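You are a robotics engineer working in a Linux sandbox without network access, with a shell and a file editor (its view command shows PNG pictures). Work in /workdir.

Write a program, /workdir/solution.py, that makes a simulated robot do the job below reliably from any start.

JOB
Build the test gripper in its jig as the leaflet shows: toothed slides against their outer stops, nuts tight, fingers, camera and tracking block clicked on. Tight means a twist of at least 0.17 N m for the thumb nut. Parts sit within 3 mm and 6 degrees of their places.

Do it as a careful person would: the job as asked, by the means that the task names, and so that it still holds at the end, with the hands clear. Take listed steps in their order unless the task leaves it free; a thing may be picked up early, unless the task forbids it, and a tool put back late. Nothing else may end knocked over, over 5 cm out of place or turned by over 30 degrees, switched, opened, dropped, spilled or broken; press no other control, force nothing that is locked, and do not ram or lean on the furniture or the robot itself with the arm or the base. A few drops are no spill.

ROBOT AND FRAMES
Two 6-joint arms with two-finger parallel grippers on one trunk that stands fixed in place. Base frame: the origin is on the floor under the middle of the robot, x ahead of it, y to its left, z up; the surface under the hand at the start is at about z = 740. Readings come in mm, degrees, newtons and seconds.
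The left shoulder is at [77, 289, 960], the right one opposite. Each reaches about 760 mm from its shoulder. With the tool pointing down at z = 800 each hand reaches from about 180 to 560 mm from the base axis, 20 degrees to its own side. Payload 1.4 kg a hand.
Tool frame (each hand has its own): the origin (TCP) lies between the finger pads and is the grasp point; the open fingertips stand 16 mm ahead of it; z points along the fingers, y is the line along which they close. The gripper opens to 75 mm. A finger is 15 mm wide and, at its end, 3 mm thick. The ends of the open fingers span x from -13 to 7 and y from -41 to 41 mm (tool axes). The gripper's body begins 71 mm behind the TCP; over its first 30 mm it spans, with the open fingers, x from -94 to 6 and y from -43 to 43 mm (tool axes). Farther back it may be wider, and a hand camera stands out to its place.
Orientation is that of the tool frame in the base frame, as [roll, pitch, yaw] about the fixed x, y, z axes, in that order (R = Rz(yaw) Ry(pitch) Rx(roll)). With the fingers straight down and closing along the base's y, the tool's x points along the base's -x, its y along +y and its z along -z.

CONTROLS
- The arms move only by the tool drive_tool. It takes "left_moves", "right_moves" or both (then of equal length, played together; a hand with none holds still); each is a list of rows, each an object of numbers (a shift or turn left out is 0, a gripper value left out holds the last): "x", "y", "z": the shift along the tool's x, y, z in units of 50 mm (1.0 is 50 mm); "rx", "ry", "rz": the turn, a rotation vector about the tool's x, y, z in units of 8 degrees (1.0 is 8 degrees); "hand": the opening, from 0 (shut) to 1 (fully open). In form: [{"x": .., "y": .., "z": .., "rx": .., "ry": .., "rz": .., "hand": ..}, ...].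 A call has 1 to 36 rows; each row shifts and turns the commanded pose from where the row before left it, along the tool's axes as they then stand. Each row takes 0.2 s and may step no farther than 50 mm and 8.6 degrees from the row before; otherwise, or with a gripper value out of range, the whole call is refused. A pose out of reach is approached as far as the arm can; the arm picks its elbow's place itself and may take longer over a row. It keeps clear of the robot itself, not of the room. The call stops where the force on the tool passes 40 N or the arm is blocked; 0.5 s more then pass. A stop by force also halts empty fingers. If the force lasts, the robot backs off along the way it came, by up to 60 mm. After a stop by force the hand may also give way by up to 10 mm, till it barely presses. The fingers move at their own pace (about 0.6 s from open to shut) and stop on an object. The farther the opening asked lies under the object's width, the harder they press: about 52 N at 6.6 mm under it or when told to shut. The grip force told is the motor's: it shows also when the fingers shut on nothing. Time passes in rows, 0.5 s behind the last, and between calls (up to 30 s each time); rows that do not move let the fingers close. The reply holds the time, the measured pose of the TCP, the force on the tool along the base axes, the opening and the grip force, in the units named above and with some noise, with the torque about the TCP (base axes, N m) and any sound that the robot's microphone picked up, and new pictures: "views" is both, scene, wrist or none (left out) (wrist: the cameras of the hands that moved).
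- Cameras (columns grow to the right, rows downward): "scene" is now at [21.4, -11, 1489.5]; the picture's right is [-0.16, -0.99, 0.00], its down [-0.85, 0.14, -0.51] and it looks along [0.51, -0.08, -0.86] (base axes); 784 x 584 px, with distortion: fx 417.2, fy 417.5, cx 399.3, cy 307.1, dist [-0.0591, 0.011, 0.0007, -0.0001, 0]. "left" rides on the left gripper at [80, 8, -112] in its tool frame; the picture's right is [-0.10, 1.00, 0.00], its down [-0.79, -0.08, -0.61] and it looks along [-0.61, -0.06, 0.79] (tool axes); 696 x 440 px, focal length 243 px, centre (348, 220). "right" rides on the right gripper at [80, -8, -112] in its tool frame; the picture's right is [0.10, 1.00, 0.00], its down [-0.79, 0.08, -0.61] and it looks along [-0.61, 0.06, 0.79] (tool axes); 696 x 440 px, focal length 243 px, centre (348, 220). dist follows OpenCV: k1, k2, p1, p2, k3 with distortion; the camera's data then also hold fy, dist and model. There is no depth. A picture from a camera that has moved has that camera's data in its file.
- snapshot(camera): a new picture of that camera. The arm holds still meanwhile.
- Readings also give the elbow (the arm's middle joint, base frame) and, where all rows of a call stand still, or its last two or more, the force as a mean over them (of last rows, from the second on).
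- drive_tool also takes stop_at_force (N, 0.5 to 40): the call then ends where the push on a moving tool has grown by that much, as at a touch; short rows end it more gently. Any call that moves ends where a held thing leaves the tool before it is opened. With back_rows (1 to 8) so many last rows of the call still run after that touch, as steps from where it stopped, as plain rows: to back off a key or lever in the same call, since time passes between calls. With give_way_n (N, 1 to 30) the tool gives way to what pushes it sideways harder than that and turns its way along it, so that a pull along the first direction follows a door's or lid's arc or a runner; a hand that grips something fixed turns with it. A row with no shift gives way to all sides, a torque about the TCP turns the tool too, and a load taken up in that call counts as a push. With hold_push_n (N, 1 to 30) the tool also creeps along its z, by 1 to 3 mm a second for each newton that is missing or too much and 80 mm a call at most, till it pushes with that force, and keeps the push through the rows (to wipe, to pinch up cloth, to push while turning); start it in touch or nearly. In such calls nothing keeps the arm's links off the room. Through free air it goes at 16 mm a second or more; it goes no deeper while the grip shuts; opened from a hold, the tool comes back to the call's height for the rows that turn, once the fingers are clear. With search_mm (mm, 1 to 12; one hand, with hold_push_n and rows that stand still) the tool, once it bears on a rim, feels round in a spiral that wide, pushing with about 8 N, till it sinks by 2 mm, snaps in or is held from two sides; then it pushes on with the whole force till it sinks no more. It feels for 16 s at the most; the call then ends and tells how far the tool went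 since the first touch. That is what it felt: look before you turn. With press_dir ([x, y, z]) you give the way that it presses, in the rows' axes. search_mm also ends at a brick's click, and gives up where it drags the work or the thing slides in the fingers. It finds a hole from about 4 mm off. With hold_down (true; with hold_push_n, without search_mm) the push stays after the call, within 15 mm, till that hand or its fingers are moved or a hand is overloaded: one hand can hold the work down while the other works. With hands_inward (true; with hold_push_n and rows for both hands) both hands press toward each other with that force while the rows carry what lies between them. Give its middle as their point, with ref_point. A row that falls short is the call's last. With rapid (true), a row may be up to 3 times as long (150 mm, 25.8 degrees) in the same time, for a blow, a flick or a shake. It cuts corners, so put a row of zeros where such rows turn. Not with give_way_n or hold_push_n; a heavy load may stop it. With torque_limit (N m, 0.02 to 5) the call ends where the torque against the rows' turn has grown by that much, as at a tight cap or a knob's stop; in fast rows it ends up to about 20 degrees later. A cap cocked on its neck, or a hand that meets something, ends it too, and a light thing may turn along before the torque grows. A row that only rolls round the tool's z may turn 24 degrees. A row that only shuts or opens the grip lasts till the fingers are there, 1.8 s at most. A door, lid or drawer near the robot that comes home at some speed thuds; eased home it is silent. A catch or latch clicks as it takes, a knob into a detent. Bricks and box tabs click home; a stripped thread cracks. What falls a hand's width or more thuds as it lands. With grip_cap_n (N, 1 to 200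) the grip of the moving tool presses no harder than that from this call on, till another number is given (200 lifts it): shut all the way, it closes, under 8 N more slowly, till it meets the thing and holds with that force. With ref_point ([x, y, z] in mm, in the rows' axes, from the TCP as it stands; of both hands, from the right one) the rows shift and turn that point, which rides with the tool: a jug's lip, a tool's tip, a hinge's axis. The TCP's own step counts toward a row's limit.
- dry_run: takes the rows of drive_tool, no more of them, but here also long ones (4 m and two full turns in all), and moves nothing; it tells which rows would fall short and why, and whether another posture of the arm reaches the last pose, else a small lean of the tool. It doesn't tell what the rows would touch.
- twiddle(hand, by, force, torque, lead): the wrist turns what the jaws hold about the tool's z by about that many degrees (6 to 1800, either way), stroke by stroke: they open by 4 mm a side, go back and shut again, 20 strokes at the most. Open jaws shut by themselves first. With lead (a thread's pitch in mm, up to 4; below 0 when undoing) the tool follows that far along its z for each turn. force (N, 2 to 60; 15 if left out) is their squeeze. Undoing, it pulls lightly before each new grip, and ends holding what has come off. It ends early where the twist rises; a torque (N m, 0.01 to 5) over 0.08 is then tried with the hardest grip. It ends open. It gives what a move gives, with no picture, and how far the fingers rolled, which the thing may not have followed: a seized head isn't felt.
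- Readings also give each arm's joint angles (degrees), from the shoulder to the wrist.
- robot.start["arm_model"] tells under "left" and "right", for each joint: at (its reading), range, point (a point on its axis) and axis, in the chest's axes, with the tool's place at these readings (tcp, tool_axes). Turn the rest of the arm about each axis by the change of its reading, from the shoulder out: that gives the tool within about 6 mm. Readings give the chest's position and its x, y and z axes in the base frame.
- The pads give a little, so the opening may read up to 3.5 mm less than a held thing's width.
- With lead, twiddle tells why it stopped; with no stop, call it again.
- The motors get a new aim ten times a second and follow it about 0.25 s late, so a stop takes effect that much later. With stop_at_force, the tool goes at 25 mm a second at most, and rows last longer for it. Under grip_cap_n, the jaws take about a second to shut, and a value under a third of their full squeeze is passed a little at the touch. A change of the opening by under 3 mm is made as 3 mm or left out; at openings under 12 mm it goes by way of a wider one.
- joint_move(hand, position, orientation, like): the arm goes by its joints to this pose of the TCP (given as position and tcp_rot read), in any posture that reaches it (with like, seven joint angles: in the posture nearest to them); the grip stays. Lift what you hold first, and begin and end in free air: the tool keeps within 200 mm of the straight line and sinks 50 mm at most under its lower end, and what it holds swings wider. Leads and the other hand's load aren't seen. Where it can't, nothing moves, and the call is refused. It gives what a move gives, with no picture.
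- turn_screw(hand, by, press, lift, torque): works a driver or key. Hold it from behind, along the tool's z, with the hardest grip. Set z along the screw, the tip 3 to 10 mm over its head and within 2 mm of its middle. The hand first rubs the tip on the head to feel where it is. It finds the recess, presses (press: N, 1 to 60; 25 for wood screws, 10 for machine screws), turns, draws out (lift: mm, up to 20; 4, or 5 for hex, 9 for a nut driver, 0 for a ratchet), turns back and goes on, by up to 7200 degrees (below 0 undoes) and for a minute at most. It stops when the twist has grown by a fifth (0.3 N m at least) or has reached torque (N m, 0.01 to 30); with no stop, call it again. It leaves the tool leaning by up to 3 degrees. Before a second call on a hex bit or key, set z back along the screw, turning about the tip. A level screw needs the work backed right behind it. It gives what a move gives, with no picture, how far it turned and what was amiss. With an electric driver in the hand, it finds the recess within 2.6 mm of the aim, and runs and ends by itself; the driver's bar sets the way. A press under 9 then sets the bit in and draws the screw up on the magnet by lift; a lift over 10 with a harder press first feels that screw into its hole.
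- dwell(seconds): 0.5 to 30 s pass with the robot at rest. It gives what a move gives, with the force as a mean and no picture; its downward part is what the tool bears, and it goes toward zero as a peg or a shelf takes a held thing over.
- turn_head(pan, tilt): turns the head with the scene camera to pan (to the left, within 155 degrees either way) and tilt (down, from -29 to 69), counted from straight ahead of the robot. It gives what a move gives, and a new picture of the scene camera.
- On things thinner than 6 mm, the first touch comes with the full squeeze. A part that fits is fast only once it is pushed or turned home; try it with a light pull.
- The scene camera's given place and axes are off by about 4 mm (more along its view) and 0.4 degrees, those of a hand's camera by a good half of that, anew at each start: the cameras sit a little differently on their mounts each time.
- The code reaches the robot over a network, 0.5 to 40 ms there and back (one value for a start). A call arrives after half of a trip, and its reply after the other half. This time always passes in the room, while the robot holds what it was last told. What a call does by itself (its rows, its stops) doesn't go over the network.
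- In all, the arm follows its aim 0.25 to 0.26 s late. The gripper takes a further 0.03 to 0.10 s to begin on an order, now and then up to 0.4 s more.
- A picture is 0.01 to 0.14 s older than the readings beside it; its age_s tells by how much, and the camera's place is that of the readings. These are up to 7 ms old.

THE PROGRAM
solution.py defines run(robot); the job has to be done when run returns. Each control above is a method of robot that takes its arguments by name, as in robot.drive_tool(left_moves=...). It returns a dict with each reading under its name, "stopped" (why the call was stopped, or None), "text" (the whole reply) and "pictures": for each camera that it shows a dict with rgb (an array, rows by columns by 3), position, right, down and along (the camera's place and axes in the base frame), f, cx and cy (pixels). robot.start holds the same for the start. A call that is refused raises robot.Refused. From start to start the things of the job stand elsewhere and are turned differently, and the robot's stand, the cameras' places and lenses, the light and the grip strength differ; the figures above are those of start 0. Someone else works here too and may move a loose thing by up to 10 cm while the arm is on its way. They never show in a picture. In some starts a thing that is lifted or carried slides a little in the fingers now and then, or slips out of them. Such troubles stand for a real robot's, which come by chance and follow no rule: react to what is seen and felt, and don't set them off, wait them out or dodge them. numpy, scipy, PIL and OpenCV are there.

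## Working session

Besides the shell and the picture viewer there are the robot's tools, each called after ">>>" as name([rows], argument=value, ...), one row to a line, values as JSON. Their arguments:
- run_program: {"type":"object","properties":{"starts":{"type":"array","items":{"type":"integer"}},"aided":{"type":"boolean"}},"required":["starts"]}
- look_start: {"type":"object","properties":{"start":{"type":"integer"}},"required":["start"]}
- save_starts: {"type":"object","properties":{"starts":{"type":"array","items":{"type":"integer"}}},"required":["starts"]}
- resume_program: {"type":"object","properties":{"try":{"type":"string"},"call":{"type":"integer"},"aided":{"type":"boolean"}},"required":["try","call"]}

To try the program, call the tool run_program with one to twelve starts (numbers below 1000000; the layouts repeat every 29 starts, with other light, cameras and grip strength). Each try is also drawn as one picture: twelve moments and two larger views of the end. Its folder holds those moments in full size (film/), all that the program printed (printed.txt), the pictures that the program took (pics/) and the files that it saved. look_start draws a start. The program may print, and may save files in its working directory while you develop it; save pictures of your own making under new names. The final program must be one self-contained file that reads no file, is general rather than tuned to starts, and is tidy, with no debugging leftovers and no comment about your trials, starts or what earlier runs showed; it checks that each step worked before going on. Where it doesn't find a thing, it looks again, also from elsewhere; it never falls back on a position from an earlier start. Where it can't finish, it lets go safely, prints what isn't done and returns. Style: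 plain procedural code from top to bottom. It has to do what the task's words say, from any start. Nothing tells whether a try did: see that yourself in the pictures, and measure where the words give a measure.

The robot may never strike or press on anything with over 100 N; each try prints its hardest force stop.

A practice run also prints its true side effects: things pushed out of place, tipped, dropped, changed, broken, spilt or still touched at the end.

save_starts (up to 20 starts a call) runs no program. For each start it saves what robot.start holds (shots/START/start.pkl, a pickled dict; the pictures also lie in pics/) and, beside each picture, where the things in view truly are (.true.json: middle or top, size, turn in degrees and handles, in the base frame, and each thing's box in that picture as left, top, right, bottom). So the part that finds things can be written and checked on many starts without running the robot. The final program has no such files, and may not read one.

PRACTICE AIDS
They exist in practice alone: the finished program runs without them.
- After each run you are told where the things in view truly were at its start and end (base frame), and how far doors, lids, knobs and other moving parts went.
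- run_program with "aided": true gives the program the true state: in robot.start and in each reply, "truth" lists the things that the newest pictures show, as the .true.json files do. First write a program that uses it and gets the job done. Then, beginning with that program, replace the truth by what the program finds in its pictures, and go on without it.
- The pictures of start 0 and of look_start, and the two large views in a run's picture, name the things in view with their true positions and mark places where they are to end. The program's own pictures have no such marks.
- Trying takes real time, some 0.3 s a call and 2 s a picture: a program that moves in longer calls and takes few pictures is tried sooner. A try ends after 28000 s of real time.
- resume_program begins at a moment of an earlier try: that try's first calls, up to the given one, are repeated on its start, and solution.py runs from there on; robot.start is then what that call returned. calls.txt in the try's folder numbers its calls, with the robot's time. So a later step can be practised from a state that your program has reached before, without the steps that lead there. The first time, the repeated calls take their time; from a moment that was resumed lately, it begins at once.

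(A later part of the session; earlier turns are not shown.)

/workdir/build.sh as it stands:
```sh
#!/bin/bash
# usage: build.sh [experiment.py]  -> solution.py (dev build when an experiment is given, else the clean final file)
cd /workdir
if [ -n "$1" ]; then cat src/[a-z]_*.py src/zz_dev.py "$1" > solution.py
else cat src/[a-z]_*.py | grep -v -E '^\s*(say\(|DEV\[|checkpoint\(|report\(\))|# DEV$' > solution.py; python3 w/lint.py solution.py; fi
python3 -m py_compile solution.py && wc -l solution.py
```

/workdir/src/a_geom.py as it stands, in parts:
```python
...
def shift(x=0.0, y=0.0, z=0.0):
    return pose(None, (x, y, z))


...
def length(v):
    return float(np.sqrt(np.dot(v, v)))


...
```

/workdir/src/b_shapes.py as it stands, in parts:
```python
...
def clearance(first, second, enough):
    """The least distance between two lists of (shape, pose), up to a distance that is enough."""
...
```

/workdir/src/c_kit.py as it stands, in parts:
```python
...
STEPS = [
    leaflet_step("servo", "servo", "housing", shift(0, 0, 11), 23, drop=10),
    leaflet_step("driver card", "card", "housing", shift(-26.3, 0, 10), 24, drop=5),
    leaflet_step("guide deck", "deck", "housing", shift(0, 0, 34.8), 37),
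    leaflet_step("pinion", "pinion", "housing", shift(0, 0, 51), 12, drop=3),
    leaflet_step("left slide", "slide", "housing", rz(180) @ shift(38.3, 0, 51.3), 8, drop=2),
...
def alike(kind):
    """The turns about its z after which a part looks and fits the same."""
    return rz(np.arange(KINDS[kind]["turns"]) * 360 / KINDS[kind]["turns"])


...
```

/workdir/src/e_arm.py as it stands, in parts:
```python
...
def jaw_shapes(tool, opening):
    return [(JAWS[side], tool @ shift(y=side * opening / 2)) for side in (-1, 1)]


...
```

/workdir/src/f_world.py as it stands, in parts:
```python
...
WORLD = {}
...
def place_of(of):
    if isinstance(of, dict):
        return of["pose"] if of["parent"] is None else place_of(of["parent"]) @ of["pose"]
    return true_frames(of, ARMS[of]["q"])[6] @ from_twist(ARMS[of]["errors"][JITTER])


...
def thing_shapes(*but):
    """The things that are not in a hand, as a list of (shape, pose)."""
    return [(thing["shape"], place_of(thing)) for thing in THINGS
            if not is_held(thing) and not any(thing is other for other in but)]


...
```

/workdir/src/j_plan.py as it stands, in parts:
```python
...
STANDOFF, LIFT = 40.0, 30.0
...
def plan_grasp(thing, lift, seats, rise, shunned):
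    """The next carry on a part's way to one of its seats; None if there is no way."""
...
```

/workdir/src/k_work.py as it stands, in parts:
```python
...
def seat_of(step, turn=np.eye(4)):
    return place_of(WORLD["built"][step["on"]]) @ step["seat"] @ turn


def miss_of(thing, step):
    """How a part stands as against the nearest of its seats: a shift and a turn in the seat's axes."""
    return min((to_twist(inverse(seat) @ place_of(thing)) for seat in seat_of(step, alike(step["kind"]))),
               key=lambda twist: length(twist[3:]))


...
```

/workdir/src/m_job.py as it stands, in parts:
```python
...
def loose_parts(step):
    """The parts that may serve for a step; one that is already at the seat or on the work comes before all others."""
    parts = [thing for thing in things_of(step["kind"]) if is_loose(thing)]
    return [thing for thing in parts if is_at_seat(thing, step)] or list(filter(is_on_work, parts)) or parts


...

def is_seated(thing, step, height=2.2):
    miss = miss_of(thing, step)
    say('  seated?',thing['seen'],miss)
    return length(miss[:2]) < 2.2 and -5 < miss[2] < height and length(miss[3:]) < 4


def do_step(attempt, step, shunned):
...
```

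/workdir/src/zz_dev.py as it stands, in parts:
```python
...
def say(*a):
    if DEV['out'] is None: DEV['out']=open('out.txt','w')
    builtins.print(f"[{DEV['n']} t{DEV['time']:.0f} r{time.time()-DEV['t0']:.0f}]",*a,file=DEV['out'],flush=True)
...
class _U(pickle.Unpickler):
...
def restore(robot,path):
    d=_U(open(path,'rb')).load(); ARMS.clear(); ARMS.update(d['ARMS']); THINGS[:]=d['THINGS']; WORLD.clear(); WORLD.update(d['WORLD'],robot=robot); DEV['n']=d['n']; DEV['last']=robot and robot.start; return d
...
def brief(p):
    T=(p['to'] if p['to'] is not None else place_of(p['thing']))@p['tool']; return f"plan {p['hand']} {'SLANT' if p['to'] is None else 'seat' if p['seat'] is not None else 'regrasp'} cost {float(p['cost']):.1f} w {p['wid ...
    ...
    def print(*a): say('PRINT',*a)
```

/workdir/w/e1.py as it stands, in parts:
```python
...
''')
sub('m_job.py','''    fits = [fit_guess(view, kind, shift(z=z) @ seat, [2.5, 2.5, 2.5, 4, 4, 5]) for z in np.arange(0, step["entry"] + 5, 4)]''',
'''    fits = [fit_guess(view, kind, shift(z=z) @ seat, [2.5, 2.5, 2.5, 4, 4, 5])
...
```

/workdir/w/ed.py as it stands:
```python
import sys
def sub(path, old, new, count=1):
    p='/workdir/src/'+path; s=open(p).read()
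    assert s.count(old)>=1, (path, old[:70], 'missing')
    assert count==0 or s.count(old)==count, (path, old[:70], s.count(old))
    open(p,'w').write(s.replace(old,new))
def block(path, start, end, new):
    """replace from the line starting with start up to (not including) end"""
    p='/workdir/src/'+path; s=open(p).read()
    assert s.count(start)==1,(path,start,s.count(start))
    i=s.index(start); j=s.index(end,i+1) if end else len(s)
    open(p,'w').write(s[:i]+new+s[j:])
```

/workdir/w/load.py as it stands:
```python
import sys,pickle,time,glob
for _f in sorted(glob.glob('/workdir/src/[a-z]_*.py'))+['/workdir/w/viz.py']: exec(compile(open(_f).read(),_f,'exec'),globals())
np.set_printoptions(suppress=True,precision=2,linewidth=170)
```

```bash
cd /workdir/w; cat > e3.py <<'E'
from ed import *
sub('m_job.py','''def is_seated(thing, step, height=2.2):
    miss = miss_of(thing, step)
    say('  seated?',thing['seen'],miss)
    return length(miss[:2]) < 2.2 and -5 < miss[2] < height and length(miss[3:]) < 4
''','''def is_seated(thing, step, height=2.2):
    """Only a slide can be down and yet aside of its seat, so the others are allowed what a picture may err by."""
    miss, aside = miss_of(thing, step), 2.2 if step["kind"] == "slide" else 3.5
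    say('  seated?',thing['seen'],miss)
    return length(miss[:2]) < aside and -5 < miss[2] < height and length(miss[3:]) < 4
''')
E
python3 e3.py; cd ..; cat x/sab.py; ./build.sh x/sab.py
```

```text
_put_in=put_in
def put_in(thing,step,plan):
    rng=DEV.setdefault('rng',np.random.default_rng(int(WORLD['picture'].sum())))
    done=DEV.setdefault('sab',set())
    if step['label'] not in done and rng.random()<SAB.get(step['kind'],0.5):
        done.add(step['label']); hand=thing['parent']; turn=alike(step['kind'])[plan['seat']]
        for _ in range(20):
            off=rng.uniform(-1,1,2)*[25,40]; near=tool_for(thing,shift(*off,step['entry']+rng.uniform(12,45))@seat_of(step,turn))
            q=readings_for(hand,near)
            if joint_room(q)>5 and room_at(hand,q,surroundings(hand),min(75,ARMS[hand]['opening']+14),10)>6:
                travel(hand,q); set_jaws(hand,min(75,ARMS[hand]['opening']+14)); forget(thing); say('SABOTAGE',step['label'],off)
                raise Trouble('SABOTAGE '+step['label'])
    done.add(step['label'])
    return _put_in(thing,step,plan)
SAB=dict(servo=0.3,card=0.3,deck=0.3)
_run=run
def run(robot):
    try: _run(robot)
    except Exception: say(traceback.format_exc())
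    say('END')
2926 solution.py
```

>>> run_program(starts=[111,112,113,114,115,117,122,124])

```text
start 111: the program ran to its end; ended at 1657 s after 691 calls; force stops 0; side effects: none; picture: runs/062_start111/film.png
truly, at the start (base frame, mm): servo motor middle [326.0, 250.0, 766.0], turned 17.0 degrees; driver card middle [565.0, -164.0, 762.0], turned -90.0 degrees; guide deck middle [655.0, -30.0, 752.0], turned 29.0 degrees; brass pinion middle [481.0, 300.0, 749.0], turned 48.0 degrees; toothed slide middle [382.0, -171.0, 753.0], turned 41.0 degrees; toothed slide middle [423.0, -257.0, 753.0], turned -115.0 degrees; slotted cover middle [649.0, 242.0, 748.0], turned 162.0 degrees; rubber fingertip middle [517.0, -98.0, 749.0], turned 119.0 degrees; rubber fingertip middle [667.0, -144.0, 749.0], turned -141.0 degrees; thumb nut middle [404.0, 72.0, 748.0], turned -32.0 degrees; gripper finger middle [617.0, -202.0, 749.0], turned 56.0 degrees; thumb nut middle [291.0, 30.0, 748.0], turned -24.0 degrees; gripper finger middle [600.0, -247.0, 752.0], turned -52.0 degrees; wrist camera middle [456.0, -147.0, 752.0], turned 5.0 degrees; tracking block middle [433.0, 352.0, 752.0], turned -17.0 degrees; gripper housing middle [495.0, 30.0, 779.0], turned -90.0 degrees
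truly, at the end (base frame, mm): guide deck middle [495.0, 30.0, 786.0], turned 89.0 degrees; toothed slide middle [503.0, 47.0, 804.0], turned 89.0 degrees; toothed slide middle [487.0, 13.0, 804.0], turned -92.0 degrees; slotted cover middle [495.0, 30.0, 807.0], turned 89.0 degrees; rubber fingertip middle [517.0, -98.0, 749.0], turned 119.0 degrees; rubber fingertip middle [667.0, -144.0, 749.0], turned -141.0 degrees; thumb nut middle [564.0, 21.0, 748.0], turned -135.0 degrees; gripper finger middle [617.0, -202.0, 749.0], turned 56.0 degrees; thumb nut middle [533.0, 30.0, 812.0], turned -66.0 degrees; gripper finger middle [600.0, -247.0, 752.0], turned -52.0 degrees; wrist camera middle [456.0, -147.0, 752.0], turned 5.0 degrees; tracking block middle [433.0, 352.0, 752.0], turned -17.0 degrees; tennis ball middle [522.0, 473.0, 777.0], turned -66.0 degrees; small grey dish middle [522.0, 473.0, 750.0], turned -66.0 degrees

start 112: the program ran to its end; ended at 1318 s after 439 calls; force stops 0; side effects: none; picture: runs/062_start112/film.png
truly, at the start (base frame, mm): servo motor middle [544.0, 228.0, 766.0], turned -154.0 degrees; driver card middle [665.0, -264.0, 762.0], turned -90.0 degrees; guide deck middle [445.0, 82.0, 752.0], turned -29.0 degrees; brass pinion middle [473.0, 239.0, 749.0], turned 48.0 degrees; toothed slide middle [546.0, -246.0, 753.0], turned 22.0 degrees; toothed slide middle [487.0, -446.0, 753.0], turned -35.0 degrees; slotted cover middle [714.0, 235.0, 748.0], turned 96.0 degrees; rubber fingertip middle [475.0, -216.0, 749.0], turned 73.0 degrees; rubber fingertip middle [595.0, -378.0, 749.0], turned -162.0 degrees; thumb nut middle [485.0, -164.0, 748.0], turned -85.0 degrees; gripper finger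 middle [732.0, -208.0, 748.0], turned 112.0 degrees; thumb nut middle [412.0, -109.0, 748.0], turned 54.0 degrees; gripper finger middle [562.0, -452.0, 748.0], turned 32.0 degrees; wrist camera middle [584.0, -305.0, 752.0], turned -136.0 degrees; tracking block middle [721.0, -85.0, 752.0], turned -126.0 degrees; tennis ball middle [490.0, 371.0, 777.0], turned -109.0 degrees
truly, at the end (base frame, mm): servo motor middle [595.0, -80.0, 776.0], turned -91.0 degrees; driver card middle [595.0, -44.0, 767.0], turned -90.0 degrees; guide deck middle [453.0, 18.0, 753.0], turned -156.0 degrees; brass pinion middle [419.0, 7.0, 766.0], turned -108.0 degrees; toothed slide middle [546.0, -246.0, 753.0], turned 22.0 degrees; toothed slide middle [487.0, -446.0, 753.0], turned -35.0 degrees; slotted cover middle [714.0, 235.0, 748.0], turned 96.0 degrees; rubber fingertip middle [475.0, -216.0, 749.0], turned 73.0 degrees; rubber fingertip middle [595.0, -378.0, 749.0], turned -162.0 degrees; thumb nut middle [485.0, -164.0, 748.0], turned -85.0 degrees; gripper finger middle [732.0, -208.0, 748.0], turned 112.0 degrees; thumb nut middle [412.0, -109.0, 748.0], turned 54.0 degrees; gripper finger middle [562.0, -452.0, 748.0], turned 32.0 degrees; wrist camera middle [584.0, -305.0, 752.0], turned -136.0 degrees; tracking block middle [721.0, -85.0, 752.0], turned -126.0 degrees; tennis ball middle [490.0, 371.0, 777.0], turned -109.0 degrees

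start 113: the program ran to its end; ended at 1139 s after 515 calls; force stops 0; side effects: gr cover is still touched; picture: runs/062_start113/film.png
truly, at the start (base frame, mm): servo motor middle [383.0, 120.0, 766.0], turned 122.0 degrees; driver card middle [565.0, -114.0, 762.0], turned -90.0 degrees; guide deck middle [323.0, 413.0, 752.0], turned -169.0 degrees; brass pinion middle [561.0, 349.0, 749.0], turned -141.0 degrees; toothed slide middle [360.0, -16.0, 753.0], turned -166.0 degrees; toothed slide middle [331.0, -236.0, 753.0], turned 99.0 degrees; slotted cover middle [514.0, 261.0, 748.0], turned 86.0 degrees; rubber fingertip middle [589.0, 139.0, 749.0], turned 96.0 degrees; rubber fingertip middle [649.0, 130.0, 749.0], turned 180.0 degrees; thumb nut middle [424.0, 266.0, 748.0], turned -148.0 degrees; gripper finger middle [584.0, -155.0, 753.0], turned -59.0 degrees; thumb nut middle [323.0, 59.0, 748.0], turned -27.0 degrees; gripper finger middle [584.0, -192.0, 753.0], turned 161.0 degrees; wrist camera middle [351.0, -142.0, 752.0], turned 55.0 degrees; tracking block middle [321.0, 310.0, 752.0], turned -29.0 degrees; gripper housing middle [495.0, 80.0, 779.0], turned -90.0 degrees
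truly, at the end (base frame, mm): guide deck middle [495.0, 80.0, 787.0], turned 90.0 degrees; brass pinion middle [495.0, 80.0, 800.0], turned -4.0 degrees; toothed slide middle [503.0, 96.0, 804.0], turned 90.0 degrees; toothed slide middle [487.0, 64.0, 804.0], turned -90.0 degrees; slotted cover middle [491.0, 81.0, 860.0], turned -90.0 degrees; rubber fingertip middle [649.0, 130.0, 749.0], turned 180.0 degrees; thumb nut middle [424.0, 266.0, 748.0], turned -148.0 degrees; gripper finger middle [584.0, -155.0, 753.0], turned -59.0 degrees; thumb nut middle [323.0, 59.0, 748.0], turned -27.0 degrees; gripper finger middle [584.0, -192.0, 753.0], turned 161.0 degrees; wrist camera middle [351.0, -142.0, 752.0], turned 55.0 degrees; tracking block middle [321.0, 310.0, 752.0], turned -29.0 degrees; gripper housing middle [495.0, 80.0, 779.0], turned -90.0 degrees; gripper leaflet middle [834.0, 160.0, 873.0], turned -83.0 degrees

start 114: the program ran to its end; ended at 2202 s after 1003 calls; force stops 6, the hardest at 46 N; side effects: gr body was pushed out of place; gr tip1 is still touched; picture: runs/062_start114/film.png
truly, at the start (base frame, mm): servo motor middle [621.0, 109.0, 766.0], turned -130.0 degrees; driver card middle [515.0, -64.0, 762.0], turned -90.0 degrees; guide deck middle [281.0, 403.0, 752.0], turned 53.0 degrees; brass pinion middle [517.0, 267.0, 749.0], turned -161.0 degrees; toothed slide middle [264.0, 7.0, 753.0], turned 37.0 degrees; toothed slide middle [304.0, -116.0, 753.0], turned -21.0 degrees; slotted cover middle [475.0, 378.0, 748.0], turned 75.0 degrees; rubber fingertip middle [454.0, 283.0, 749.0], turned 131.0 degrees; rubber fingertip middle [369.0, 31.0, 749.0], turned -140.0 degrees; thumb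 nut middle [338.0, 85.0, 748.0], turned 113.0 degrees; gripper finger middle [417.0, -104.0, 748.0], turned 165.0 degrees; thumb nut middle [354.0, -15.0, 748.0], turned -85.0 degrees; gripper finger middle [547.0, -276.0, 748.0], turned -139.0 degrees; wrist camera middle [392.0, -243.0, 752.0], turned 56.0 degrees; tracking block middle [381.0, 285.0, 752.0], turned 113.0 degrees; gripper housing middle [445.0, 130.0, 779.0], turned -90.0 degrees
truly, at the end (base frame, mm): servo motor middle [396.0, 253.0, 770.0], turned -167.0 degrees; guide deck middle [407.0, 255.0, 780.0], turned 13.0 degrees; brass pinion middle [406.0, 255.0, 794.0], turned 12.0 degrees; toothed slide middle [388.0, 259.0, 798.0], turned -167.0 degrees; slotted cover middle [407.0, 255.0, 801.0], turned -167.0 degrees; rubber fingertip middle [434.0, 261.0, 847.0], turned 13.0 degrees; rubber fingertip middle [374.0, 284.0, 809.0], turned -178.0 degrees; thumb nut middle [398.0, 292.0, 806.0], turned 7.0 degrees; gripper finger middle [372.0, 246.0, 826.0], turned -168.0 degrees; thumb nut middle [415.0, 218.0, 806.0], turned 178.0 degrees; gripper finger middle [441.0, 263.0, 826.0], turned 13.0 degrees; wrist camera middle [338.0, 239.0, 783.0], turned -167.0 degrees; tracking block middle [475.0, 271.0, 780.0], turned -167.0 degrees; gripper housing middle [406.0, 255.0, 773.0], turned -167.0 degrees; tennis ball middle [523.0, 558.0, 777.0], turned -63.0 degrees; small grey dish middle [523.0, 558.0, 750.0], turned -63.0 degrees

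start 115: the program ran to its end; ended at 3239 s after 1563 calls; force stops 1, the hardest at 40 N; side effects: none; picture: runs/062_start115/film.png
truly, at the start (base frame, mm): servo motor middle [438.0, 299.0, 766.0], turned -167.0 degrees; driver card middle [565.0, -214.0, 762.0], turned -90.0 degrees; guide deck middle [456.0, 192.0, 752.0], turned -170.0 degrees; brass pinion middle [334.0, 55.0, 749.0], turned -19.0 degrees; toothed slide middle [486.0, -203.0, 753.0], turned 94.0 degrees; toothed slide middle [387.0, -197.0, 753.0], turned -157.0 degrees; slotted cover middle [635.0, 221.0, 748.0], turned 58.0 degrees; rubber fingertip middle [382.0, -127.0, 749.0], turned 65.0 degrees; rubber fingertip middle [606.0, 19.0, 749.0], turned 99.0 degrees; thumb nut middle [404.0, -18.0, 748.0], turned 17.0 degrees; gripper finger middle [643.0, -144.0, 748.0], turned 1.0 degrees; thumb nut middle [321.0, -174.0, 748.0], turned 119.0 degrees; gripper finger middle [543.0, -346.0, 753.0], turned -67.0 degrees; wrist camera middle [397.0, -341.0, 752.0], turned 72.0 degrees; tracking block middle [672.0, 13.0, 752.0], turned 15.0 degrees; gripper housing middle [495.0, -20.0, 779.0], turned -90.0 degrees
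truly, at the end (base frame, mm): guide deck middle [494.0, -20.0, 786.0], turned 90.0 degrees; brass pinion middle [495.0, -20.0, 800.0], turned -92.0 degrees; toothed slide middle [503.0, -3.0, 804.0], turned 90.0 degrees; toothed slide middle [487.0, -37.0, 804.0], turned -91.0 degrees; slotted cover middle [495.0, -20.0, 807.0], turned -90.0 degrees; rubber fingertip middle [495.0, 9.0, 853.0], turned 89.0 degrees; rubber fingertip middle [494.0, -49.0, 853.0], turned -91.0 degrees; thumb nut middle [457.0, -20.0, 812.0], turned -32.0 degrees; gripper finger middle [494.0, -56.0, 832.0], turned -91.0 degrees; thumb nut middle [533.0, -20.0, 812.0], turned -57.0 degrees; gripper finger middle [495.0, 16.0, 832.0], turned 89.0 degrees; wrist camera middle [494.0, -90.0, 789.0], turned -90.0 degrees; tracking block middle [495.0, 50.0, 786.0], turned -91.0 degrees; tennis ball middle [438.0, 432.0, 777.0], turned -77.0 degrees; small grey dish middle [438.0, 432.0, 750.0], turned -77.0 degrees

start 117: the program ran to its end; ended at 3510 s after 1608 calls; force stops 0; side effects: none; picture: runs/062_start117/film.png
truly, at the start (base frame, mm): servo motor middle [469.0, 337.0, 766.0], turned 31.0 degrees; driver card middle [565.0, -164.0, 762.0], turned -90.0 degrees; guide deck middle [630.0, 304.0, 752.0], turned -179.0 degrees; brass pinion middle [438.0, 280.0, 749.0], turned -162.0 degrees; toothed slide middle [308.0, -115.0, 753.0], turned 87.0 degrees; toothed slide middle [389.0, -154.0, 753.0], turned -72.0 degrees; slotted cover middle [636.0, 80.0, 748.0], turned 60.0 degrees; rubber fingertip middle [327.0, -257.0, 749.0], turned 153.0 degrees; rubber fingertip middle [435.0, -248.0, 749.0], turned 61.0 degrees; thumb nut middle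 [325.0, 151.0, 748.0], turned 24.0 degrees; gripper finger middle [655.0, -189.0, 748.0], turned -105.0 degrees; thumb nut middle [297.0, -32.0, 748.0], turned 36.0 degrees; gripper finger middle [603.0, -277.0, 751.0], turned 89.0 degrees; wrist camera middle [495.0, -158.0, 752.0], turned 62.0 degrees; tracking block middle [439.0, 457.0, 752.0], turned -127.0 degrees; gripper housing middle [495.0, 30.0, 779.0], turned -90.0 degrees
truly, at the end (base frame, mm): guide deck middle [495.0, 29.0, 786.0], turned 90.0 degrees; slotted cover middle [495.0, 29.0, 807.0], turned 90.0 degrees; rubber fingertip middle [495.0, 59.0, 853.0], turned -89.0 degrees; rubber fingertip middle [494.0, 0.0, 853.0], turned 90.0 degrees; thumb nut middle [457.0, 29.0, 812.0], turned -5.0 degrees; gripper finger middle [495.0, 66.0, 832.0], turned 90.0 degrees; thumb nut middle [533.0, 30.0, 812.0], turned 72.0 degrees; gripper finger middle [494.0, -7.0, 832.0], turned -90.0 degrees; wrist camera middle [495.0, -41.0, 789.0], turned -90.0 degrees; tracking block middle [495.0, 99.0, 786.0], turned -91.0 degrees; tennis ball middle [547.0, 480.0, 777.0], turned -121.0 degrees; small grey dish middle [547.0, 480.0, 750.0], turned -121.0 degrees

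start 122: the program ran to its end; ended at 2924 s after 1410 calls; force stops 0; side effects: none; picture: runs/062_start122/film.png
truly, at the start (base frame, mm): servo motor middle [397.0, 122.0, 766.0], turned 85.0 degrees; driver card middle [565.0, -114.0, 762.0], turned -90.0 degrees; guide deck middle [413.0, 247.0, 752.0], turned -102.0 degrees; brass pinion middle [306.0, 351.0, 749.0], turned -136.0 degrees; toothed slide middle [397.0, -82.0, 753.0], turned -166.0 degrees; toothed slide middle [338.0, -234.0, 753.0], turned -70.0 degrees; slotted cover middle [621.0, 284.0, 748.0], turned -112.0 degrees; rubber fingertip middle [405.0, -8.0, 749.0], turned 139.0 degrees; rubber fingertip middle [678.0, -4.0, 749.0], turned 52.0 degrees; thumb nut middle [325.0, 71.0, 748.0], turned -33.0 degrees; gripper finger middle [612.0, -47.0, 748.0], turned 29.0 degrees; thumb nut middle [360.0, 4.0, 748.0], turned -65.0 degrees; gripper finger middle [497.0, -307.0, 748.0], turned -31.0 degrees; wrist camera middle [315.0, -162.0, 752.0], turned 61.0 degrees; tracking block middle [589.0, 94.0, 752.0], turned -157.0 degrees; tennis ball middle [416.0, 400.0, 777.0], turned -63.0 degrees
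truly, at the end (base frame, mm): guide deck middle [494.0, 79.0, 786.0], turned -90.0 degrees; slotted cover middle [494.0, 79.0, 807.0], turned -90.0 degrees; rubber fingertip middle [494.0, 108.0, 853.0], turned 89.0 degrees; rubber fingertip middle [495.0, 50.0, 853.0], turned -90.0 degrees; thumb nut middle [457.0, 79.0, 812.0], turned -132.0 degrees; gripper finger middle [495.0, 43.0, 832.0], turned -90.0 degrees; thumb nut middle [533.0, 79.0, 812.0], turned 164.0 degrees; gripper finger middle [495.0, 115.0, 832.0], turned 90.0 degrees; wrist camera middle [495.0, 9.0, 789.0], turned -90.0 degrees; tracking block middle [495.0, 149.0, 786.0], turned -90.0 degrees; tennis ball middle [416.0, 400.0, 777.0], turned -63.0 degrees; small grey dish middle [416.0, 400.0, 750.0], turned -63.0 degrees

start 124: the program ran to its end; ended at 3903 s after 1927 calls; force stops 0; side effects: none; picture: runs/062_start124/film.png
truly, at the start (base frame, mm): servo motor middle [370.0, 240.0, 766.0], turned 81.0 degrees; driver card middle [615.0, -264.0, 762.0], turned -90.0 degrees; guide deck middle [531.0, 114.0, 752.0], turned -86.0 degrees; brass pinion middle [402.0, 157.0, 749.0], turned 71.0 degrees; toothed slide middle [431.0, -208.0, 753.0], turned -172.0 degrees; toothed slide middle [382.0, -346.0, 753.0], turned -107.0 degrees; slotted cover middle [730.0, 169.0, 748.0], turned -58.0 degrees; rubber fingertip middle [564.0, -218.0, 749.0], turned 97.0 degrees; rubber fingertip middle [435.0, -25.0, 749.0], turned 175.0 degrees; thumb nut middle [391.0, 99.0, 748.0], turned -108.0 degrees; gripper finger middle [607.0, -298.0, 753.0], turned 116.0 degrees; thumb nut middle [439.0, -72.0, 748.0], turned 70.0 degrees; gripper finger middle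 [566.0, -385.0, 748.0], turned 3.0 degrees; wrist camera middle [456.0, -360.0, 752.0], turned 77.0 degrees; tracking block middle [517.0, 215.0, 752.0], turned -19.0 degrees; gripper housing middle [545.0, -70.0, 779.0], turned -90.0 degrees
truly, at the end (base frame, mm): guide deck middle [545.0, -70.0, 786.0], turned -90.0 degrees; brass pinion middle [545.0, -70.0, 800.0], turned -89.0 degrees; toothed slide middle [553.0, -52.0, 804.0], turned 90.0 degrees; slotted cover middle [545.0, -70.0, 807.0], turned -90.0 degrees; rubber fingertip middle [545.0, -40.0, 853.0], turned 90.0 degrees; rubber fingertip middle [545.0, -99.0, 853.0], turned -90.0 degrees; thumb nut middle [507.0, -70.0, 812.0], turned -159.0 degrees; gripper finger middle [545.0, -106.0, 832.0], turned -90.0 degrees; thumb nut middle [583.0, -70.0, 812.0], turned 47.0 degrees; gripper finger middle [545.0, -33.0, 832.0], turned 90.0 degrees; wrist camera middle [545.0, -140.0, 789.0], turned -90.0 degrees; tracking block middle [545.0, 0.0, 786.0], turned -90.0 degrees; tennis ball middle [506.0, 379.0, 777.0], turned -113.0 degrees; small grey dish middle [506.0, 379.0, 750.0], turned -113.0 degrees
```

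```bash
cd /workdir; grep -ac 'PRINT Trouble: SABOTAGE' runs/062_*/out.txt | cut -d: -f2 | xargs; for s in 111 112 113 114; do ./tr 062 120 | awk "/== 062_start$s/{p=1;print;next} /==/{p=0} p" | grep -v 'slide True' | tail -22; done
```

```text
4 1 4 5 8 10 5 7
== 062_start111
s3 [147 t325] SABOTAGE pinion.
s4 [200 t446] SABOTAGE left slide.
s5 [241 t518] SABOTAGE right slide.
s7 [355 t788] SABOTAGE far thumb nut.
s8 [558 t1246] the nut is not where it was.
s8 [581 t1336] the nut is not where it was.
s8 [603 t1393] the near thumb nut was not found.
s8 [636 t1493] the near thumb nut was not found.
s8 [656 t1558] the near thumb nut was not found.
s8 [674 t1605] the near thumb nut was not found.
s8 [690 t1650] the near thumb nut was not found.
s8 [690 t1650] Stopped, as too many tries have failed. Not done: near thumb nut, tracking block, wrist camera, left fing
== 062_start112
s3 [174 t363] SABOTAGE pinion.
s3 [223 t514] no way was found to take the pinion.
s3 [262 t662] the pinion was not found.
s3 [314 t860] the pinion was not found.
s3 [353 t1010] the pinion was not found.
s3 [393 t1144] the pinion was not found.
s3 [438 t1310] the pinion was not found.
s3 [438 t1310] Stopped, as too many tries have failed. Not done: pinion, left slide, right slide, cover, far thumb nut, 
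== 062_start113
s2 [117 t255] SABOTAGE guide deck.
s2 [134 t330] no way was found to take the guide deck.
s3 [177 t437] SABOTAGE pinion.
s5 [361 t886] SABOTAGE right slide.
s6 [404 t963] SABOTAGE cover.
s6 [514 t1137] the cover does not go in.
s6 [515 t1139] no place was found to set the cover down.
s6 [515 t1139] no place was found to set the cover down.
s6 [515 t1139] no place was found to set the cover down.
s6 [515 t1139] no place was found to set the cover down.
s6 [515 t1139] no place was found to set the cover down.
s6 [515 t1139] Stopped, as too many tries have failed. Not done: cover, far thumb nut, near thumb nut, tracking block, w
== 062_start114
s3 [143 t289] the jaws did not close on the pinion as planned.
s6 [240 t452] SABOTAGE cover.
s6 [251 t478] the cover is not where it was.
s8 [426 t856] SABOTAGE near thumb nut.
s11 [730 t1552] SABOTAGE left finger.
s12 [824 t1783] the left arm was stopped: stopped in row 9 (left hand): the held thing left the tool
s13 [874 t1885] SABOTAGE left fingertip.
s14 [936 t2042] the tip is not where it was.
s14 [950 t2074] SABOTAGE right fingertip.
s14 [975 t2169] the left arm was stopped: stopped in row 4 (left hand): the force on the tool passed its limit at 46 N (
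s14 [980 t2174] the left arm was stopped: stopped in row 4 (left hand): the force on the tool passed its limit at 46 N (
s14 [988 t2181] the left arm was stopped: stopped in row 4 (left hand): the force on the tool passed its limit at 43 N (
s14 [993 t2186] the left arm was stopped: stopped in row 5 (left hand): the force on the tool passed its limit at 46 N (
s14 [998 t2191] the left arm was stopped: stopped in row 5 (left hand): the force on the tool passed its limit at 45 N (
s14 [998 t2191] Stopped, as too many tries have failed. Not done: right fingertip, the last check of the slides.
```

```bash
cd /workdir; f() { sed -E 's/ t[0-9]+ r[0-9]+\]/]/; s/ +/ /g' | cut -c1-${1:-170}; }; awk '/SABOTAGE right fingertip/{p=1} p' runs/062_start114/out.txt | grep -v '\] $' | f 150 | head -32; echo; awk '/SABOTAGE cover/{p=1} p' runs/062_start113/out.txt | grep -v '\] $\|hover\| look ' | f 150 | head -22
```

```text
[950] SABOTAGE right fingertip [-2.1 20.37]
[950] PRINT Trouble: SABOTAGE right fingertip.
[952] look scene 
[954] search seat (0.391107046550044, (0.0, 1.0), array([-4.34, 2.4 , 3.95, 0.29, -3.87, 0.32]))
[956] look scene 
[958] fallen [429.2 110.68 812. ] [(0.83, 1.28, array([-0., 0., 1.])), (0.82, 1.26, array([-0., 0., 1.])), (0.74, 1.2, array([-0.1, -0.1, 1. ])), (0.7
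[960] look left hous57 jig62 rack65 deck67 cove61 fing63 fing67 came73 bloc68 tip81 nut76 nut81 
[960] fallen [429.2 110.68 812. ] [(0.85, 2.63, array([-0., 0., 1.])), (0.85, 2.6, array([-0., 0., 1.])), (0.85, 2.55, array([-0.1, -0. , 1. ])), (0.8
[962] look left hous61 jig61 rack60 deck66 cove64 fing77 fing57 came78 bloc76 tip86 tip82 nut75 nut77 
[962] FOUND fallen? True [428.63 112. 813.5 ] 0.8173687344224174 [ 0.01 -0.03 1. ]
[962] seated? True [ 10.29 17.72 -38.96 -1.57 0.1 -36.79]
[962] right fingertip plan left SLANT cost 17.1 w 14 26 None grip [ 0. 0. 10.] tcp [ 0.04 2.55 28.81] lean 7 q [ 27. 41. 82. 52. 88. -11.]
[965] look left hous59 jig50 rack71 deck62 cove62 fing72 fing66 came69 bloc73 tip84 tip82 nut77 nut70 
[967] look left hous60 jig59 rack58 deck62 cove57 fing70 fing64 came71 bloc68 tip81 tip77 nut71 nut60 
[967] at grasp: miss [-0.43 0.21 0.16 -0.23 -0.07 0.11] lag [-0.09 -0.32 -0.28 0.37 -0.38 -0.24]
[968] width 13.8 14 54.2
[970] in hand True [-0.03 -0.55 -0.58 -0.24 0.11 -0.05] [0.26 0.44 0.48 1.02 0.95 1. ]
[974] TEXT stopped in row 4 (left hand): the force on the tool passed its limit at 46 N (the readings are from after the stop); the commanded pose is 
[975] PRINT Trouble: the left arm was stopped: stopped in row 4 (left hand): the force on the tool passed its limit at 46 N (the readings are from aft
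[979] TEXT stopped in row 4 (left hand): the force on the tool passed its limit at 46 N (the readings are from after the stop); the commanded pose is 
[980] PRINT Trouble: the left arm was stopped: stopped in row 4 (left hand): the force on the tool passed its limit at 46 N (the readings are from aft
[983] SLID tip [ 0.13 -1.74 0.07 -4.62 -0.26 -0.13] 0.31 0.58
[983] SLID tip [ 0.12 -1.74 0.07 -4.62 -0.26 -0.13] 0.31 0.58
[987] TEXT stopped in row 4 (left hand): the force on the tool passed its limit at 43 N (the readings are from after the stop); the commanded pose is 
[988] PRINT Trouble: the left arm was stopped: stopped in row 4 (left hand): the force on the tool passed its limit at 43 N (the readings are from aft
[992] TEXT stopped in row 5 (left hand): the force on the tool passed its limit at 46 N (the readings are from after the stop); the commanded pose is 
[993] PRINT Trouble: the left arm was stopped: stopped in row 5 (left hand): the force on the tool passed its limit at 46 N (the readings are from aft
[997] TEXT stopped in row 5 (left hand): the force on the tool passed its limit at 45 N (the readings are from after the stop); the commanded pose is 
[998] PRINT Trouble: the left arm was stopped: stopped in row 5 (left hand): the force on the tool passed its limit at 45 N (the readings are from aft
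[998] PRINT Stopped, as too many tries have failed. Not done: right fingertip, the last check of the slides.
[1002] TEXT stopped in row 4 (left hand): the force on the tool passed its limit at 45 N (the readings are from after the stop); the commanded pose is
[1003] END

[404] SABOTAGE cover [9.92 3.99]
[404] PRINT Trouble: SABOTAGE cover.
[408] recognise [572. 85. 750.] 4931 [1] -> None 2.8
[412] recognise [552. 55. 750.] 755 [1] -> None 6.0
[414] recognise [560. 107. 750.] 740 [1] -> None 10.8
[416] search seat (0.7950794773832425, (0.83, 1.0), array([-4.22, 13.82, 17.15, -7.55, 0.17, 0.88]))
[416] seated? None [-4.35 14.19 16.9 -7.55 0.16 0.87]
[416] cover plan left seat cost 29.6 w 20.0 38.0 38.0 grip [ 0. 38. 2.] tcp [ 0. 34.7 4.71] lean 30 q [ 28. 44. 85. 19. 103. 25.]
[421] at grasp: miss [ 0.03 0.88 -0.03 -0.18 0.03 -0.2 ] lag [ 0.15 -0.65 0.21 -0.19 0.38 0.18]
[422] width 19.0 20.0 54.8
[424] in hand True [ 0.4 -0.33 0.07 -0.21 -0.19 0.63] [0.19 0.22 0.28 0.18 0.17 0.23]
[431] dip [ 0.14 0.86 11.1 0.66 -0.08 0.02]
[433] nudged 1 [-0.14 2.45 8.79 1.22 -0.06 0.39]
[435] pushed 0 [ 0.22 2.34 8.62 1.23 -0.02 0.28] [-1.4 1.6 3.5]
[437] SLID cover [-0.21 0. 1.07 -0.51 0.12 -0.25] 0.41 0.67
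[437] SLID cover [-0.2 0. 1.08 -0.47 0.13 -0.24] 0.41 0.66
[437] pushed 6 [1.05 6.3 9.09 1.46 0.12 0.22] [-2.1 1.5 6.9]
[439] pushed 8 [0.72 7.48 9.17 1.64 0.44 0.12] [-1.7 1.5 2.3]
[442] SLID cover [-0.26 -0.08 -0.02 -1.65 0.08 -0.35] 0.57 0.77
[442] SLID cover [-0.26 -0.08 -0.02 -1.65 0.08 -0.35] 0.57 0.77
[446] dip [ 0.08 0.51 11.75 0.31 -0.08 0.24]
[448] nudged 1 [0.24 1.71 9.3 1.02 0.25 0.26]
```

```bash
cd /workdir; python3 w/v.py 62_114 tcp 90 967 970 983 raw && cp w/a.png w/b.png; python3 w/v.py 62_113 cover 90 424 433 439 raw; python3 -c "
from PIL import Image
a,b=Image.open('w/b.png'),Image.open('w/a.png'); c=Image.new('RGB',(max(a.width,b.width),a.height+b.height)); c.paste(a,(0,0)); c.paste(b,(0,a.height)); c.save('w/a.png'); print(c.size)"
```

```text
(1500, 1000)
```

View /workdir/w/a.png

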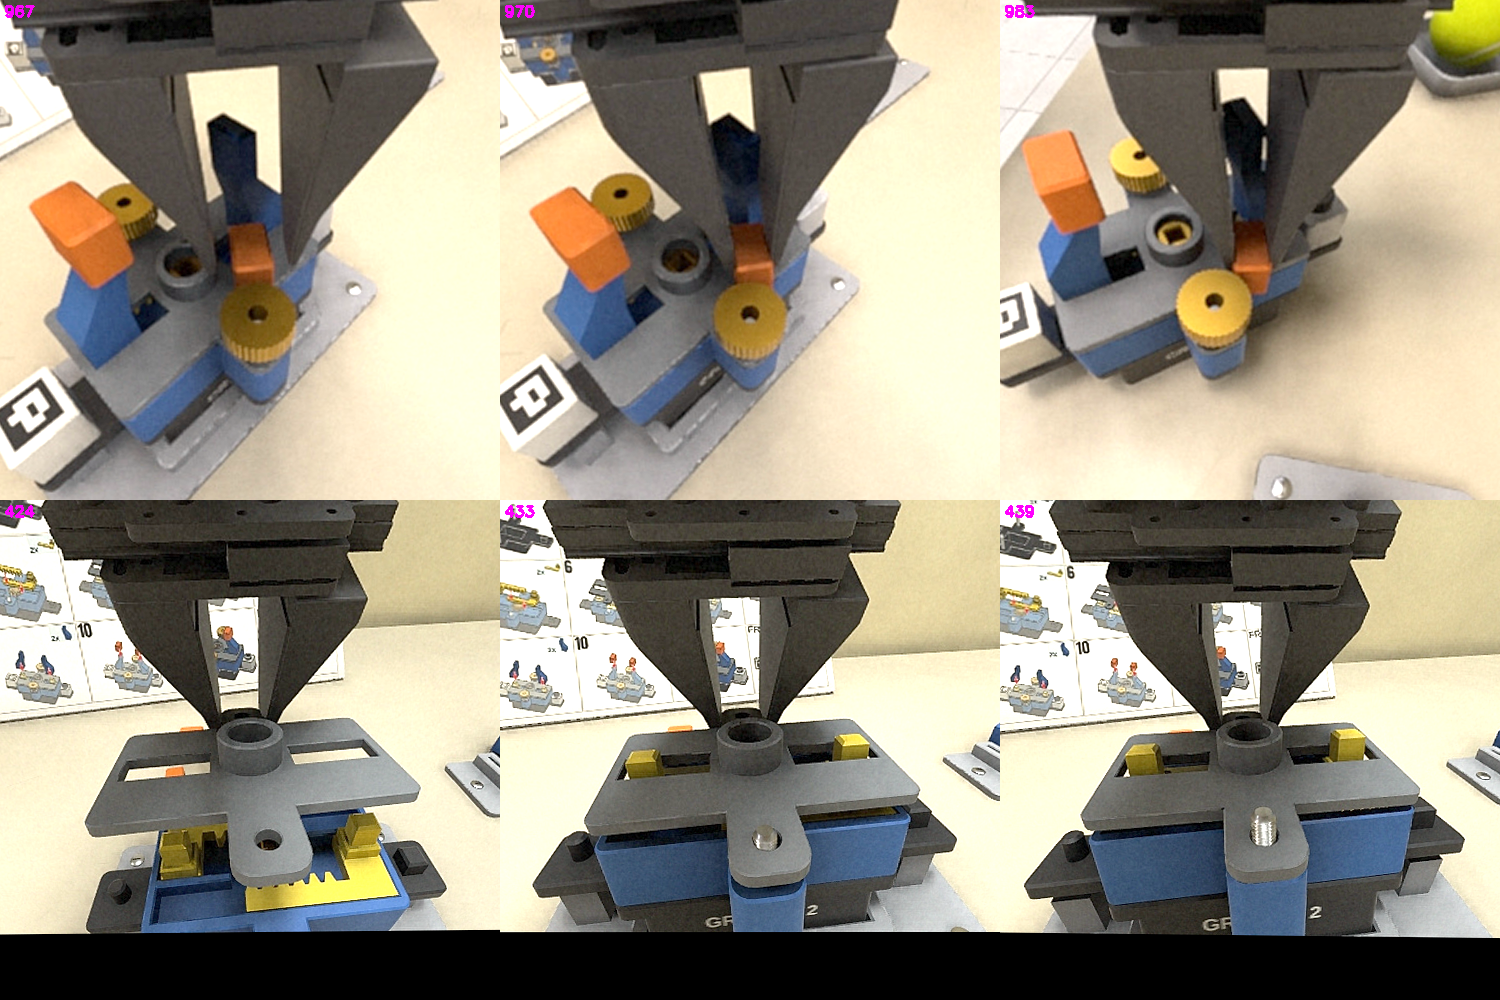

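```bash
cd /workdir; f() { sed -E 's/ t[0-9]+ r[0-9]+\]/]/; s/ +/ /g' | cut -c1-${1:-170}; }; awk '/SABOTAGE far thumb/{p=1} p' runs/062_start111/out.txt | grep -av '\] $\|hover\| look \|stroke\|  nut \|^ \[' | f 135 | head -34; echo; awk '/SABOTAGE pinion/{p=1} p' runs/062_start112/out.txt | grep -av '\] $\|hover\| look ' | f 135 | head -22; for d in runs/06[01]_*; do awk '/CHECKPOINT s15/{p=1} p&&/plan/' $d/out.txt; done | sed -E 's/.*cost [0-9.]+ //; s/tcp.*lean/lean/; s/ q .*//; s/ +/ /g' | sort | uniq -c
```

```text
[355] SABOTAGE far thumb nut [21.53 -6.05]
[355] PRINT Trouble: SABOTAGE far thumb nut.
[359] search seat (0.17930020030346042, (0.0, 0.97), array([-0.7 , -4.13, -4.29, 1.19, 0.24, 0.07]))
[363] fallen [522.58 15.07 812. ] [(0.47, 0.56, array([-0.5, 0.8, -0. ])), (0.41, 0.49, array([ 0.8, -0. , 0.6])), (0.37, 0.46, array([
[365] fallen [522.58 15.07 812. ] [(0.26, 0.51, array([ 0.6, -0.8, 0.3])), (0.33, 0.5, array([-0.9, 0.2, -0.4])), (0.23, 0.44, array([ 
[367] fallen [569.18 16.57 748. ] [(0.79, 1.16, array([-0., -0., -1.])), (0.78, 1.15, array([-0., 0., -1.])), (0.78, 1.15, array([-0., 
[369] fallen [569.18 16.57 748. ] [(0.71, 2.34, array([ 0., -0., -1.])), (0.71, 2.33, array([ 0., -0., -1.])), (0.7, 2.31, array([ 0., 
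[371] FOUND fallen? True [564.98 22.17 746.86] 0.7430175120443565 [-0.03 -0. -1. ]
[371] seated? None [-242.65 -0.46 -62.56 -0.17 0.36 -0.08]
[371] far thumb nut plan left seat cost 33.9 w 25 43 43 grip [ 0. 0. 11.5] tcp [-0. 6.8 20.28] lean 30 q [31. 46. 78. 23. 91. 2.]
[376] at grasp: miss [-0.26 -0.01 -0.99 -0.15 -0.19 0.42] lag [-0.12 -0.54 0.15 0.27 -0.16 -0.28]
[377] width 23.6 25 59.8
[379] in hand True [-0.04 -0.03 -0.25 0.51 -0.23 0. ] [0.24 0.51 0.38 0.65 0.73 1.1 ]
[388] dip [-0.22 -1.63 5.94 -0.3 0.03 0.26]
[553] seated? True [ 0.45 -0.54 0.35 0.14 0.15 0.38]
[553] PRINT The far thumb nut is in place.
[553] CHECKPOINT s8 call 553
[555] seated? True [106.96 -8.5 -48.96 -1.12 178.37 -0.11]
[555] RAKE nut [564.97 22.04 746.96] left [ 0. 45. 0.] [20.6 75.31 36.51 49.94 70.8 55.5 ]
[558] PRINT Trouble: the nut is not where it was.
[565] fallen [484.58 -1.83 820. ] [(0.54, 0.69, array([ 1. , -0.1, 0.1])), (0.52, 0.67, array([-1., -0., -0.])), (0.38, 0.52, array([ 1
[567] fallen [484.58 -1.83 820. ] [(0.26, 0.72, array([-0.1, 0.7, 0.7])), (0.3, 0.7, array([ 1. , -0.1, 0.1])), (0.27, 0.65, array([-1.
[570] fallen [518.49 12.01 812. ] [(0.56, 0.91, array([ 0.2, -0.1, 1. ])), (0.44, 0.75, array([-0.2, 0.3, 0.9])), (0.41, 0.74, array([0
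[572] fallen [518.49 12.01 812. ] [(0.34, 0.91, array([ 1., 0., -0.])), (0.24, 0.26, array([ 0.8, -0. , 0.6])), (0.25, 0.14, array([-0.
[574] fallen [564.71 13.24 748. ] [(0.75, 1.14, array([-0., 0., -1.])), (0.75, 1.12, array([-0., -0., -1.])), (0.75, 1.11, array([ 0., 
[576] fallen [564.71 13.24 748. ] [(0.71, 2.31, array([ 0., 0., -1.])), (0.72, 2.3, array([ 0., 0., -1.])), (0.71, 2.28, array([ 0., 0.
[578] FOUND fallen? True [565.28 21.93 746.86] 0.8142558440231568 [-0.04 -0. -1. ]
[578] seated? True [105.5 19.71 -49.06 -24.72 176.37 0.07]
[578] RAKE nut [565.28 21.93 746.86] left [ 0. 45. 0.] [20.66 75.5 36.11 50.01 70.64 55.44]
[581] PRINT Trouble: the nut is not where it was.
[588] fallen [507.43 15.24 824. ] [(0.55, 0.73, array([ 1. , 0.1, -0. ])), (0.55, 0.72, array([-1. , 0.2, 0. ])), (0.54, 0.69, array([ 
[590] fallen [507.43 15.24 824. ] [(0.36, 0.91, array([ 1. , -0.2, -0. ])), (0.33, 0.89, array([-1. , 0.1, -0.3])), (0.33, 0.87, array(
[593] fallen [484.07 -1.73 820. ] [(0.42, 0.61, array([-0.8, 0. , -0.6])), (0.44, 0.6, array([ 0. , -0.9, 0.5])), (0.4, 0.58, array([0.
[595] fallen [484.07 -1.73 820. ] [(0.41, 1.13, array([-0.8, 0.1, -0.6])), (0.41, 1.01, array([-0.8, -0. , -0.6])), (0.4, 1.0, array([-

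[174] SABOTAGE pinion [ 2.3 -6.44]
[174] PRINT Trouble: SABOTAGE pinion.
[182] search seat (0.2830556131482908, (0.0, 1.0), array([-1.38, 2.91, 14.6 , -0.13, -1.38, -4.06]))
[186] fallen [ 591.25 -106.19 798. ] [(0.57, 0.94, array([ 0.5, 0.3, -0.8])), (0.54, 0.86, array([ 0.6, 0.4, -0.7])), (0.45, 0.79, arra
[188] fallen [ 591.25 -106.19 798. ] [(0.63, 1.95, array([ 0.6, 0.2, -0.8])), (0.62, 1.85, array([ 0.6, 0.2, -0.8])), (0.61, 1.66, arra
[190] FOUND fallen? True [ 587.63 -105.37 801.78] 0.8489611487984302 [ 0.59 -0.06 -0.8 ]
[190] seated? True [ 12.71 36. 18.64 20.26 -142.88 11.42]
[192] bore True 0.7897329 31.065905
[192] pinion plan right SLANT cost 6.2 w 28 46 None grip [0. 0. 3.6] tcp [-1.5 -0. -4.4] lean 37 q [18. 51. 77. 19. 89. 31.]
[197] at grasp: miss [-0.96 -0.68 -0.79 0.3 -0.24 0.01] lag [ 0.02 -0.31 0.13 0.52 -0.28 -0.18]
[199] at grasp: miss [-2.02 -0.2 -0.35 -0.03 -0.51 0.13] lag [-0.05 -0.35 0.13 0.38 -0.28 -0.13]
[201] at grasp: miss [ 0.09 -0.19 0.02 0.17 -0.02 -0.11] lag [-0.01 -0.34 0.12 0.44 -0.18 -0.19]
[202] width 26.6 28 52.3
[204] SLID pinion [ 2.83 0.24 -4.25 0.56 5.29 -4.32] 0.3 0.54
[204] SLID pinion [ 2.83 0.24 -4.24 0.57 5.34 -4.33] 0.3 0.54
[204] in hand True [ 1.08 0.17 -4.96 0.7 4.74 -4.26] [0.57 0.19 0.99 0.93 1.6 0.58]
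[215] recognise [449. 14. 750.] 7137 [2] -> ('deck', array([-0., 0., 1.])) 5.0
[215] recognise [425. 0. 750.] 548 [3] -> None 7.5
[217] recognise [426. -1. 750.] 567 [3] -> None 6.2
[219] recognise [429. 9. 750.] 536 [3] -> None 7.9
[221] recognise [418. -4. 750.] 607 [3] -> None 6.3
[223] recognise [490. 375. 750.] 7107 [1 3] -> None 12.4
      1 w 16.0 34.0 34.0 grip [-9. 0. 44.] lean 10
     10 w 16.0 34.0 34.0 grip [-9. 0. 44.] lean 30
      1 w 8.1 26.1 26.1 grip [-9. 0. 44.] lean 30
```

```bash
cd /workdir; cat w/dev.py | head -20; grep -n -A32 '^def changed_places' src/g_find.py; grep -n -A8 '^def jaw_shapes\|^HAND_CORNERS' src/e_arm.py
cat > w/closed.py <<'E'
import sys,glob
exec(open('/workdir/w/dev.py').read())
for d in sorted(glob.glob(f'/workdir/runs/{sys.argv[1]}_start*')):
    for s in range(15):
        restore(None,f'{d}/ck_s{s}.pkl'); step=STEPS[s]
        for thing in loose_parts(step)[:1]:
            seats=list(shift(z=step['drop'])@seat_of(step,alike(step['kind'])))
            p=plan_grasp(thing,LIFT,seats,step['entry']+25-step['drop'],[])
            if not p: continue
            around=thing_shapes(thing)+WORLD['clutter']
            c=[clearance(jaw_shapes(T@p['tool'],p['width']),around,3) for T in (place_of(thing),p['to'])]
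            if min(c)<0.6: print(d[-12:],step['label'],np.round(c,1),brief(p)[:100],flush=True)
E
(timeout 550 python3 w/closed.py 060 > w/c60.txt 2>&1 &) ; timeout 550 python3 w/closed.py 061 > w/c61.txt 2>&1; sleep 5; cat w/c60.txt w/c61.txt
```

```text
exec(open('/workdir/w/load.py').read())
exec(compile(open('/workdir/src/zz_dev.py').read().replace("open('out.txt','w')","sys.stdout"),'zz','exec'))
82:def changed_places(view, kind):
83-    """Where something unknown may have come to lie since parts of a kind were first moved, largest change first."""
84-    now, then = (np.log(cv2.GaussianBlur(rgb.astype(np.float32), (0, 0), 1.2) + 10)
85-                 for rgb in (view["rgb"], WORLD["handled"][kind]))
86-    known = [(thing["shape"], place_of(thing)) for thing in THINGS if is_loose(thing) or thing["kind"] == kind]
87-    labels = colours(view)
88-    changed = np.abs(now - then - np.median(now - then, (0, 1))).max(2) > 0.12
89-    changed &= view["table"] & (labels != HIDDEN) & ~mask_of(view, known, 3)
90-    _, parts, stats, middles = cv2.connectedComponentsWithStats(changed.astype(np.uint8))
91-    places = []
92-    for i in 1 + np.argsort(-stats[1:, cv2.CC_STAT_AREA]):
93-        if stats[i, cv2.CC_STAT_AREA] > 15 and (labels[parts == i] != PLAIN).mean() > 0.15:
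94-            line = on_level(view, middles[i], TABLE + np.arange(130.0, -3, -2)[:, None])
95-            room = np.min([distance_to(body, apply(inverse(T), line)) for body, T in thing_shapes()], 0)
96-            first, last = np.argmax(room < 9), np.argmax(room <= 0) - 4
97-            places += [line[first]] + [line[last]] * int(last > first + 8)
98-    return places
99-
100-
101-def colour_fill(view, kind, T):
102-    """The share of a thing's unhidden outline that has its colours, and the share that is unhidden."""
103-    body = KINDS[kind]["shape"]
104-    seen = inverse(camera_located(view)[0]) @ T
105-    pixels = np.argwhere(silhouette(view, [(body, seen)]))
106-    if len(pixels) < 8:
107-        return 0.0, 0.0
108-    pixels = pixels[thinned(len(pixels), 300)]
109-    rays = unit(np.c_[(pixels[:, ::-1] - view["centre"]) / view["f"], np.ones(len(pixels))])
110-    labels = colours(view)[tuple(pixels.T)]
111-    front = rays * (length(apply(seen, body["centre"])) - 0.3 * body["reach"])
112-    shown = (labels != HIDDEN) & ~hidden(front, blockers(view, (body, T)), 0.0)
113-    inside = in_picture(view, project(view, apply(seen, body["hull"]))).mean()
114-    return having(labels[shown], KINDS[kind]["colours"]).sum() / max(shown.sum(), 1), shown.mean() * inside
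96:def jaw_shapes(tool, opening):
97-    return [(JAWS[side], tool @ shift(y=side * opening / 2)) for side in (-1, 1)]
98-
99-
100-def hand_shapes(tool, opening):
101-    return jaw_shapes(tool, opening) + [(PALM, tool), (CAMERA_CASE, tool)]
102-
103-
104:HAND_CORNERS = np.vstack([apply(T, body["hull"]) for body, T in hand_shapes(np.eye(4), WIDE_OPEN)])
105:HAND_CORNERS = HAND_CORNERS[ConvexHull(HAND_CORNERS).vertices]
106-
107-
108-def trunk_room(hand, q):
109-    """Millimetres left between the robot's body and the hand or the wrist."""
110-    frames = link_frames(hand, q)
111-    points = np.concatenate([apply(frames[6], HAND_CORNERS), apply(frames[3], WRIST["hull"])], -2)
112-    return (np.abs(points) - TRUNK).max(-1).min(-1)
113-
061_start107 servo [0.5 3. ] plan left regrasp cost 52.6 w 40 58 58 grip [10.  0. 26.] tcp [10.   -0.04 30.27] lean 20 q [ 17.  3
```

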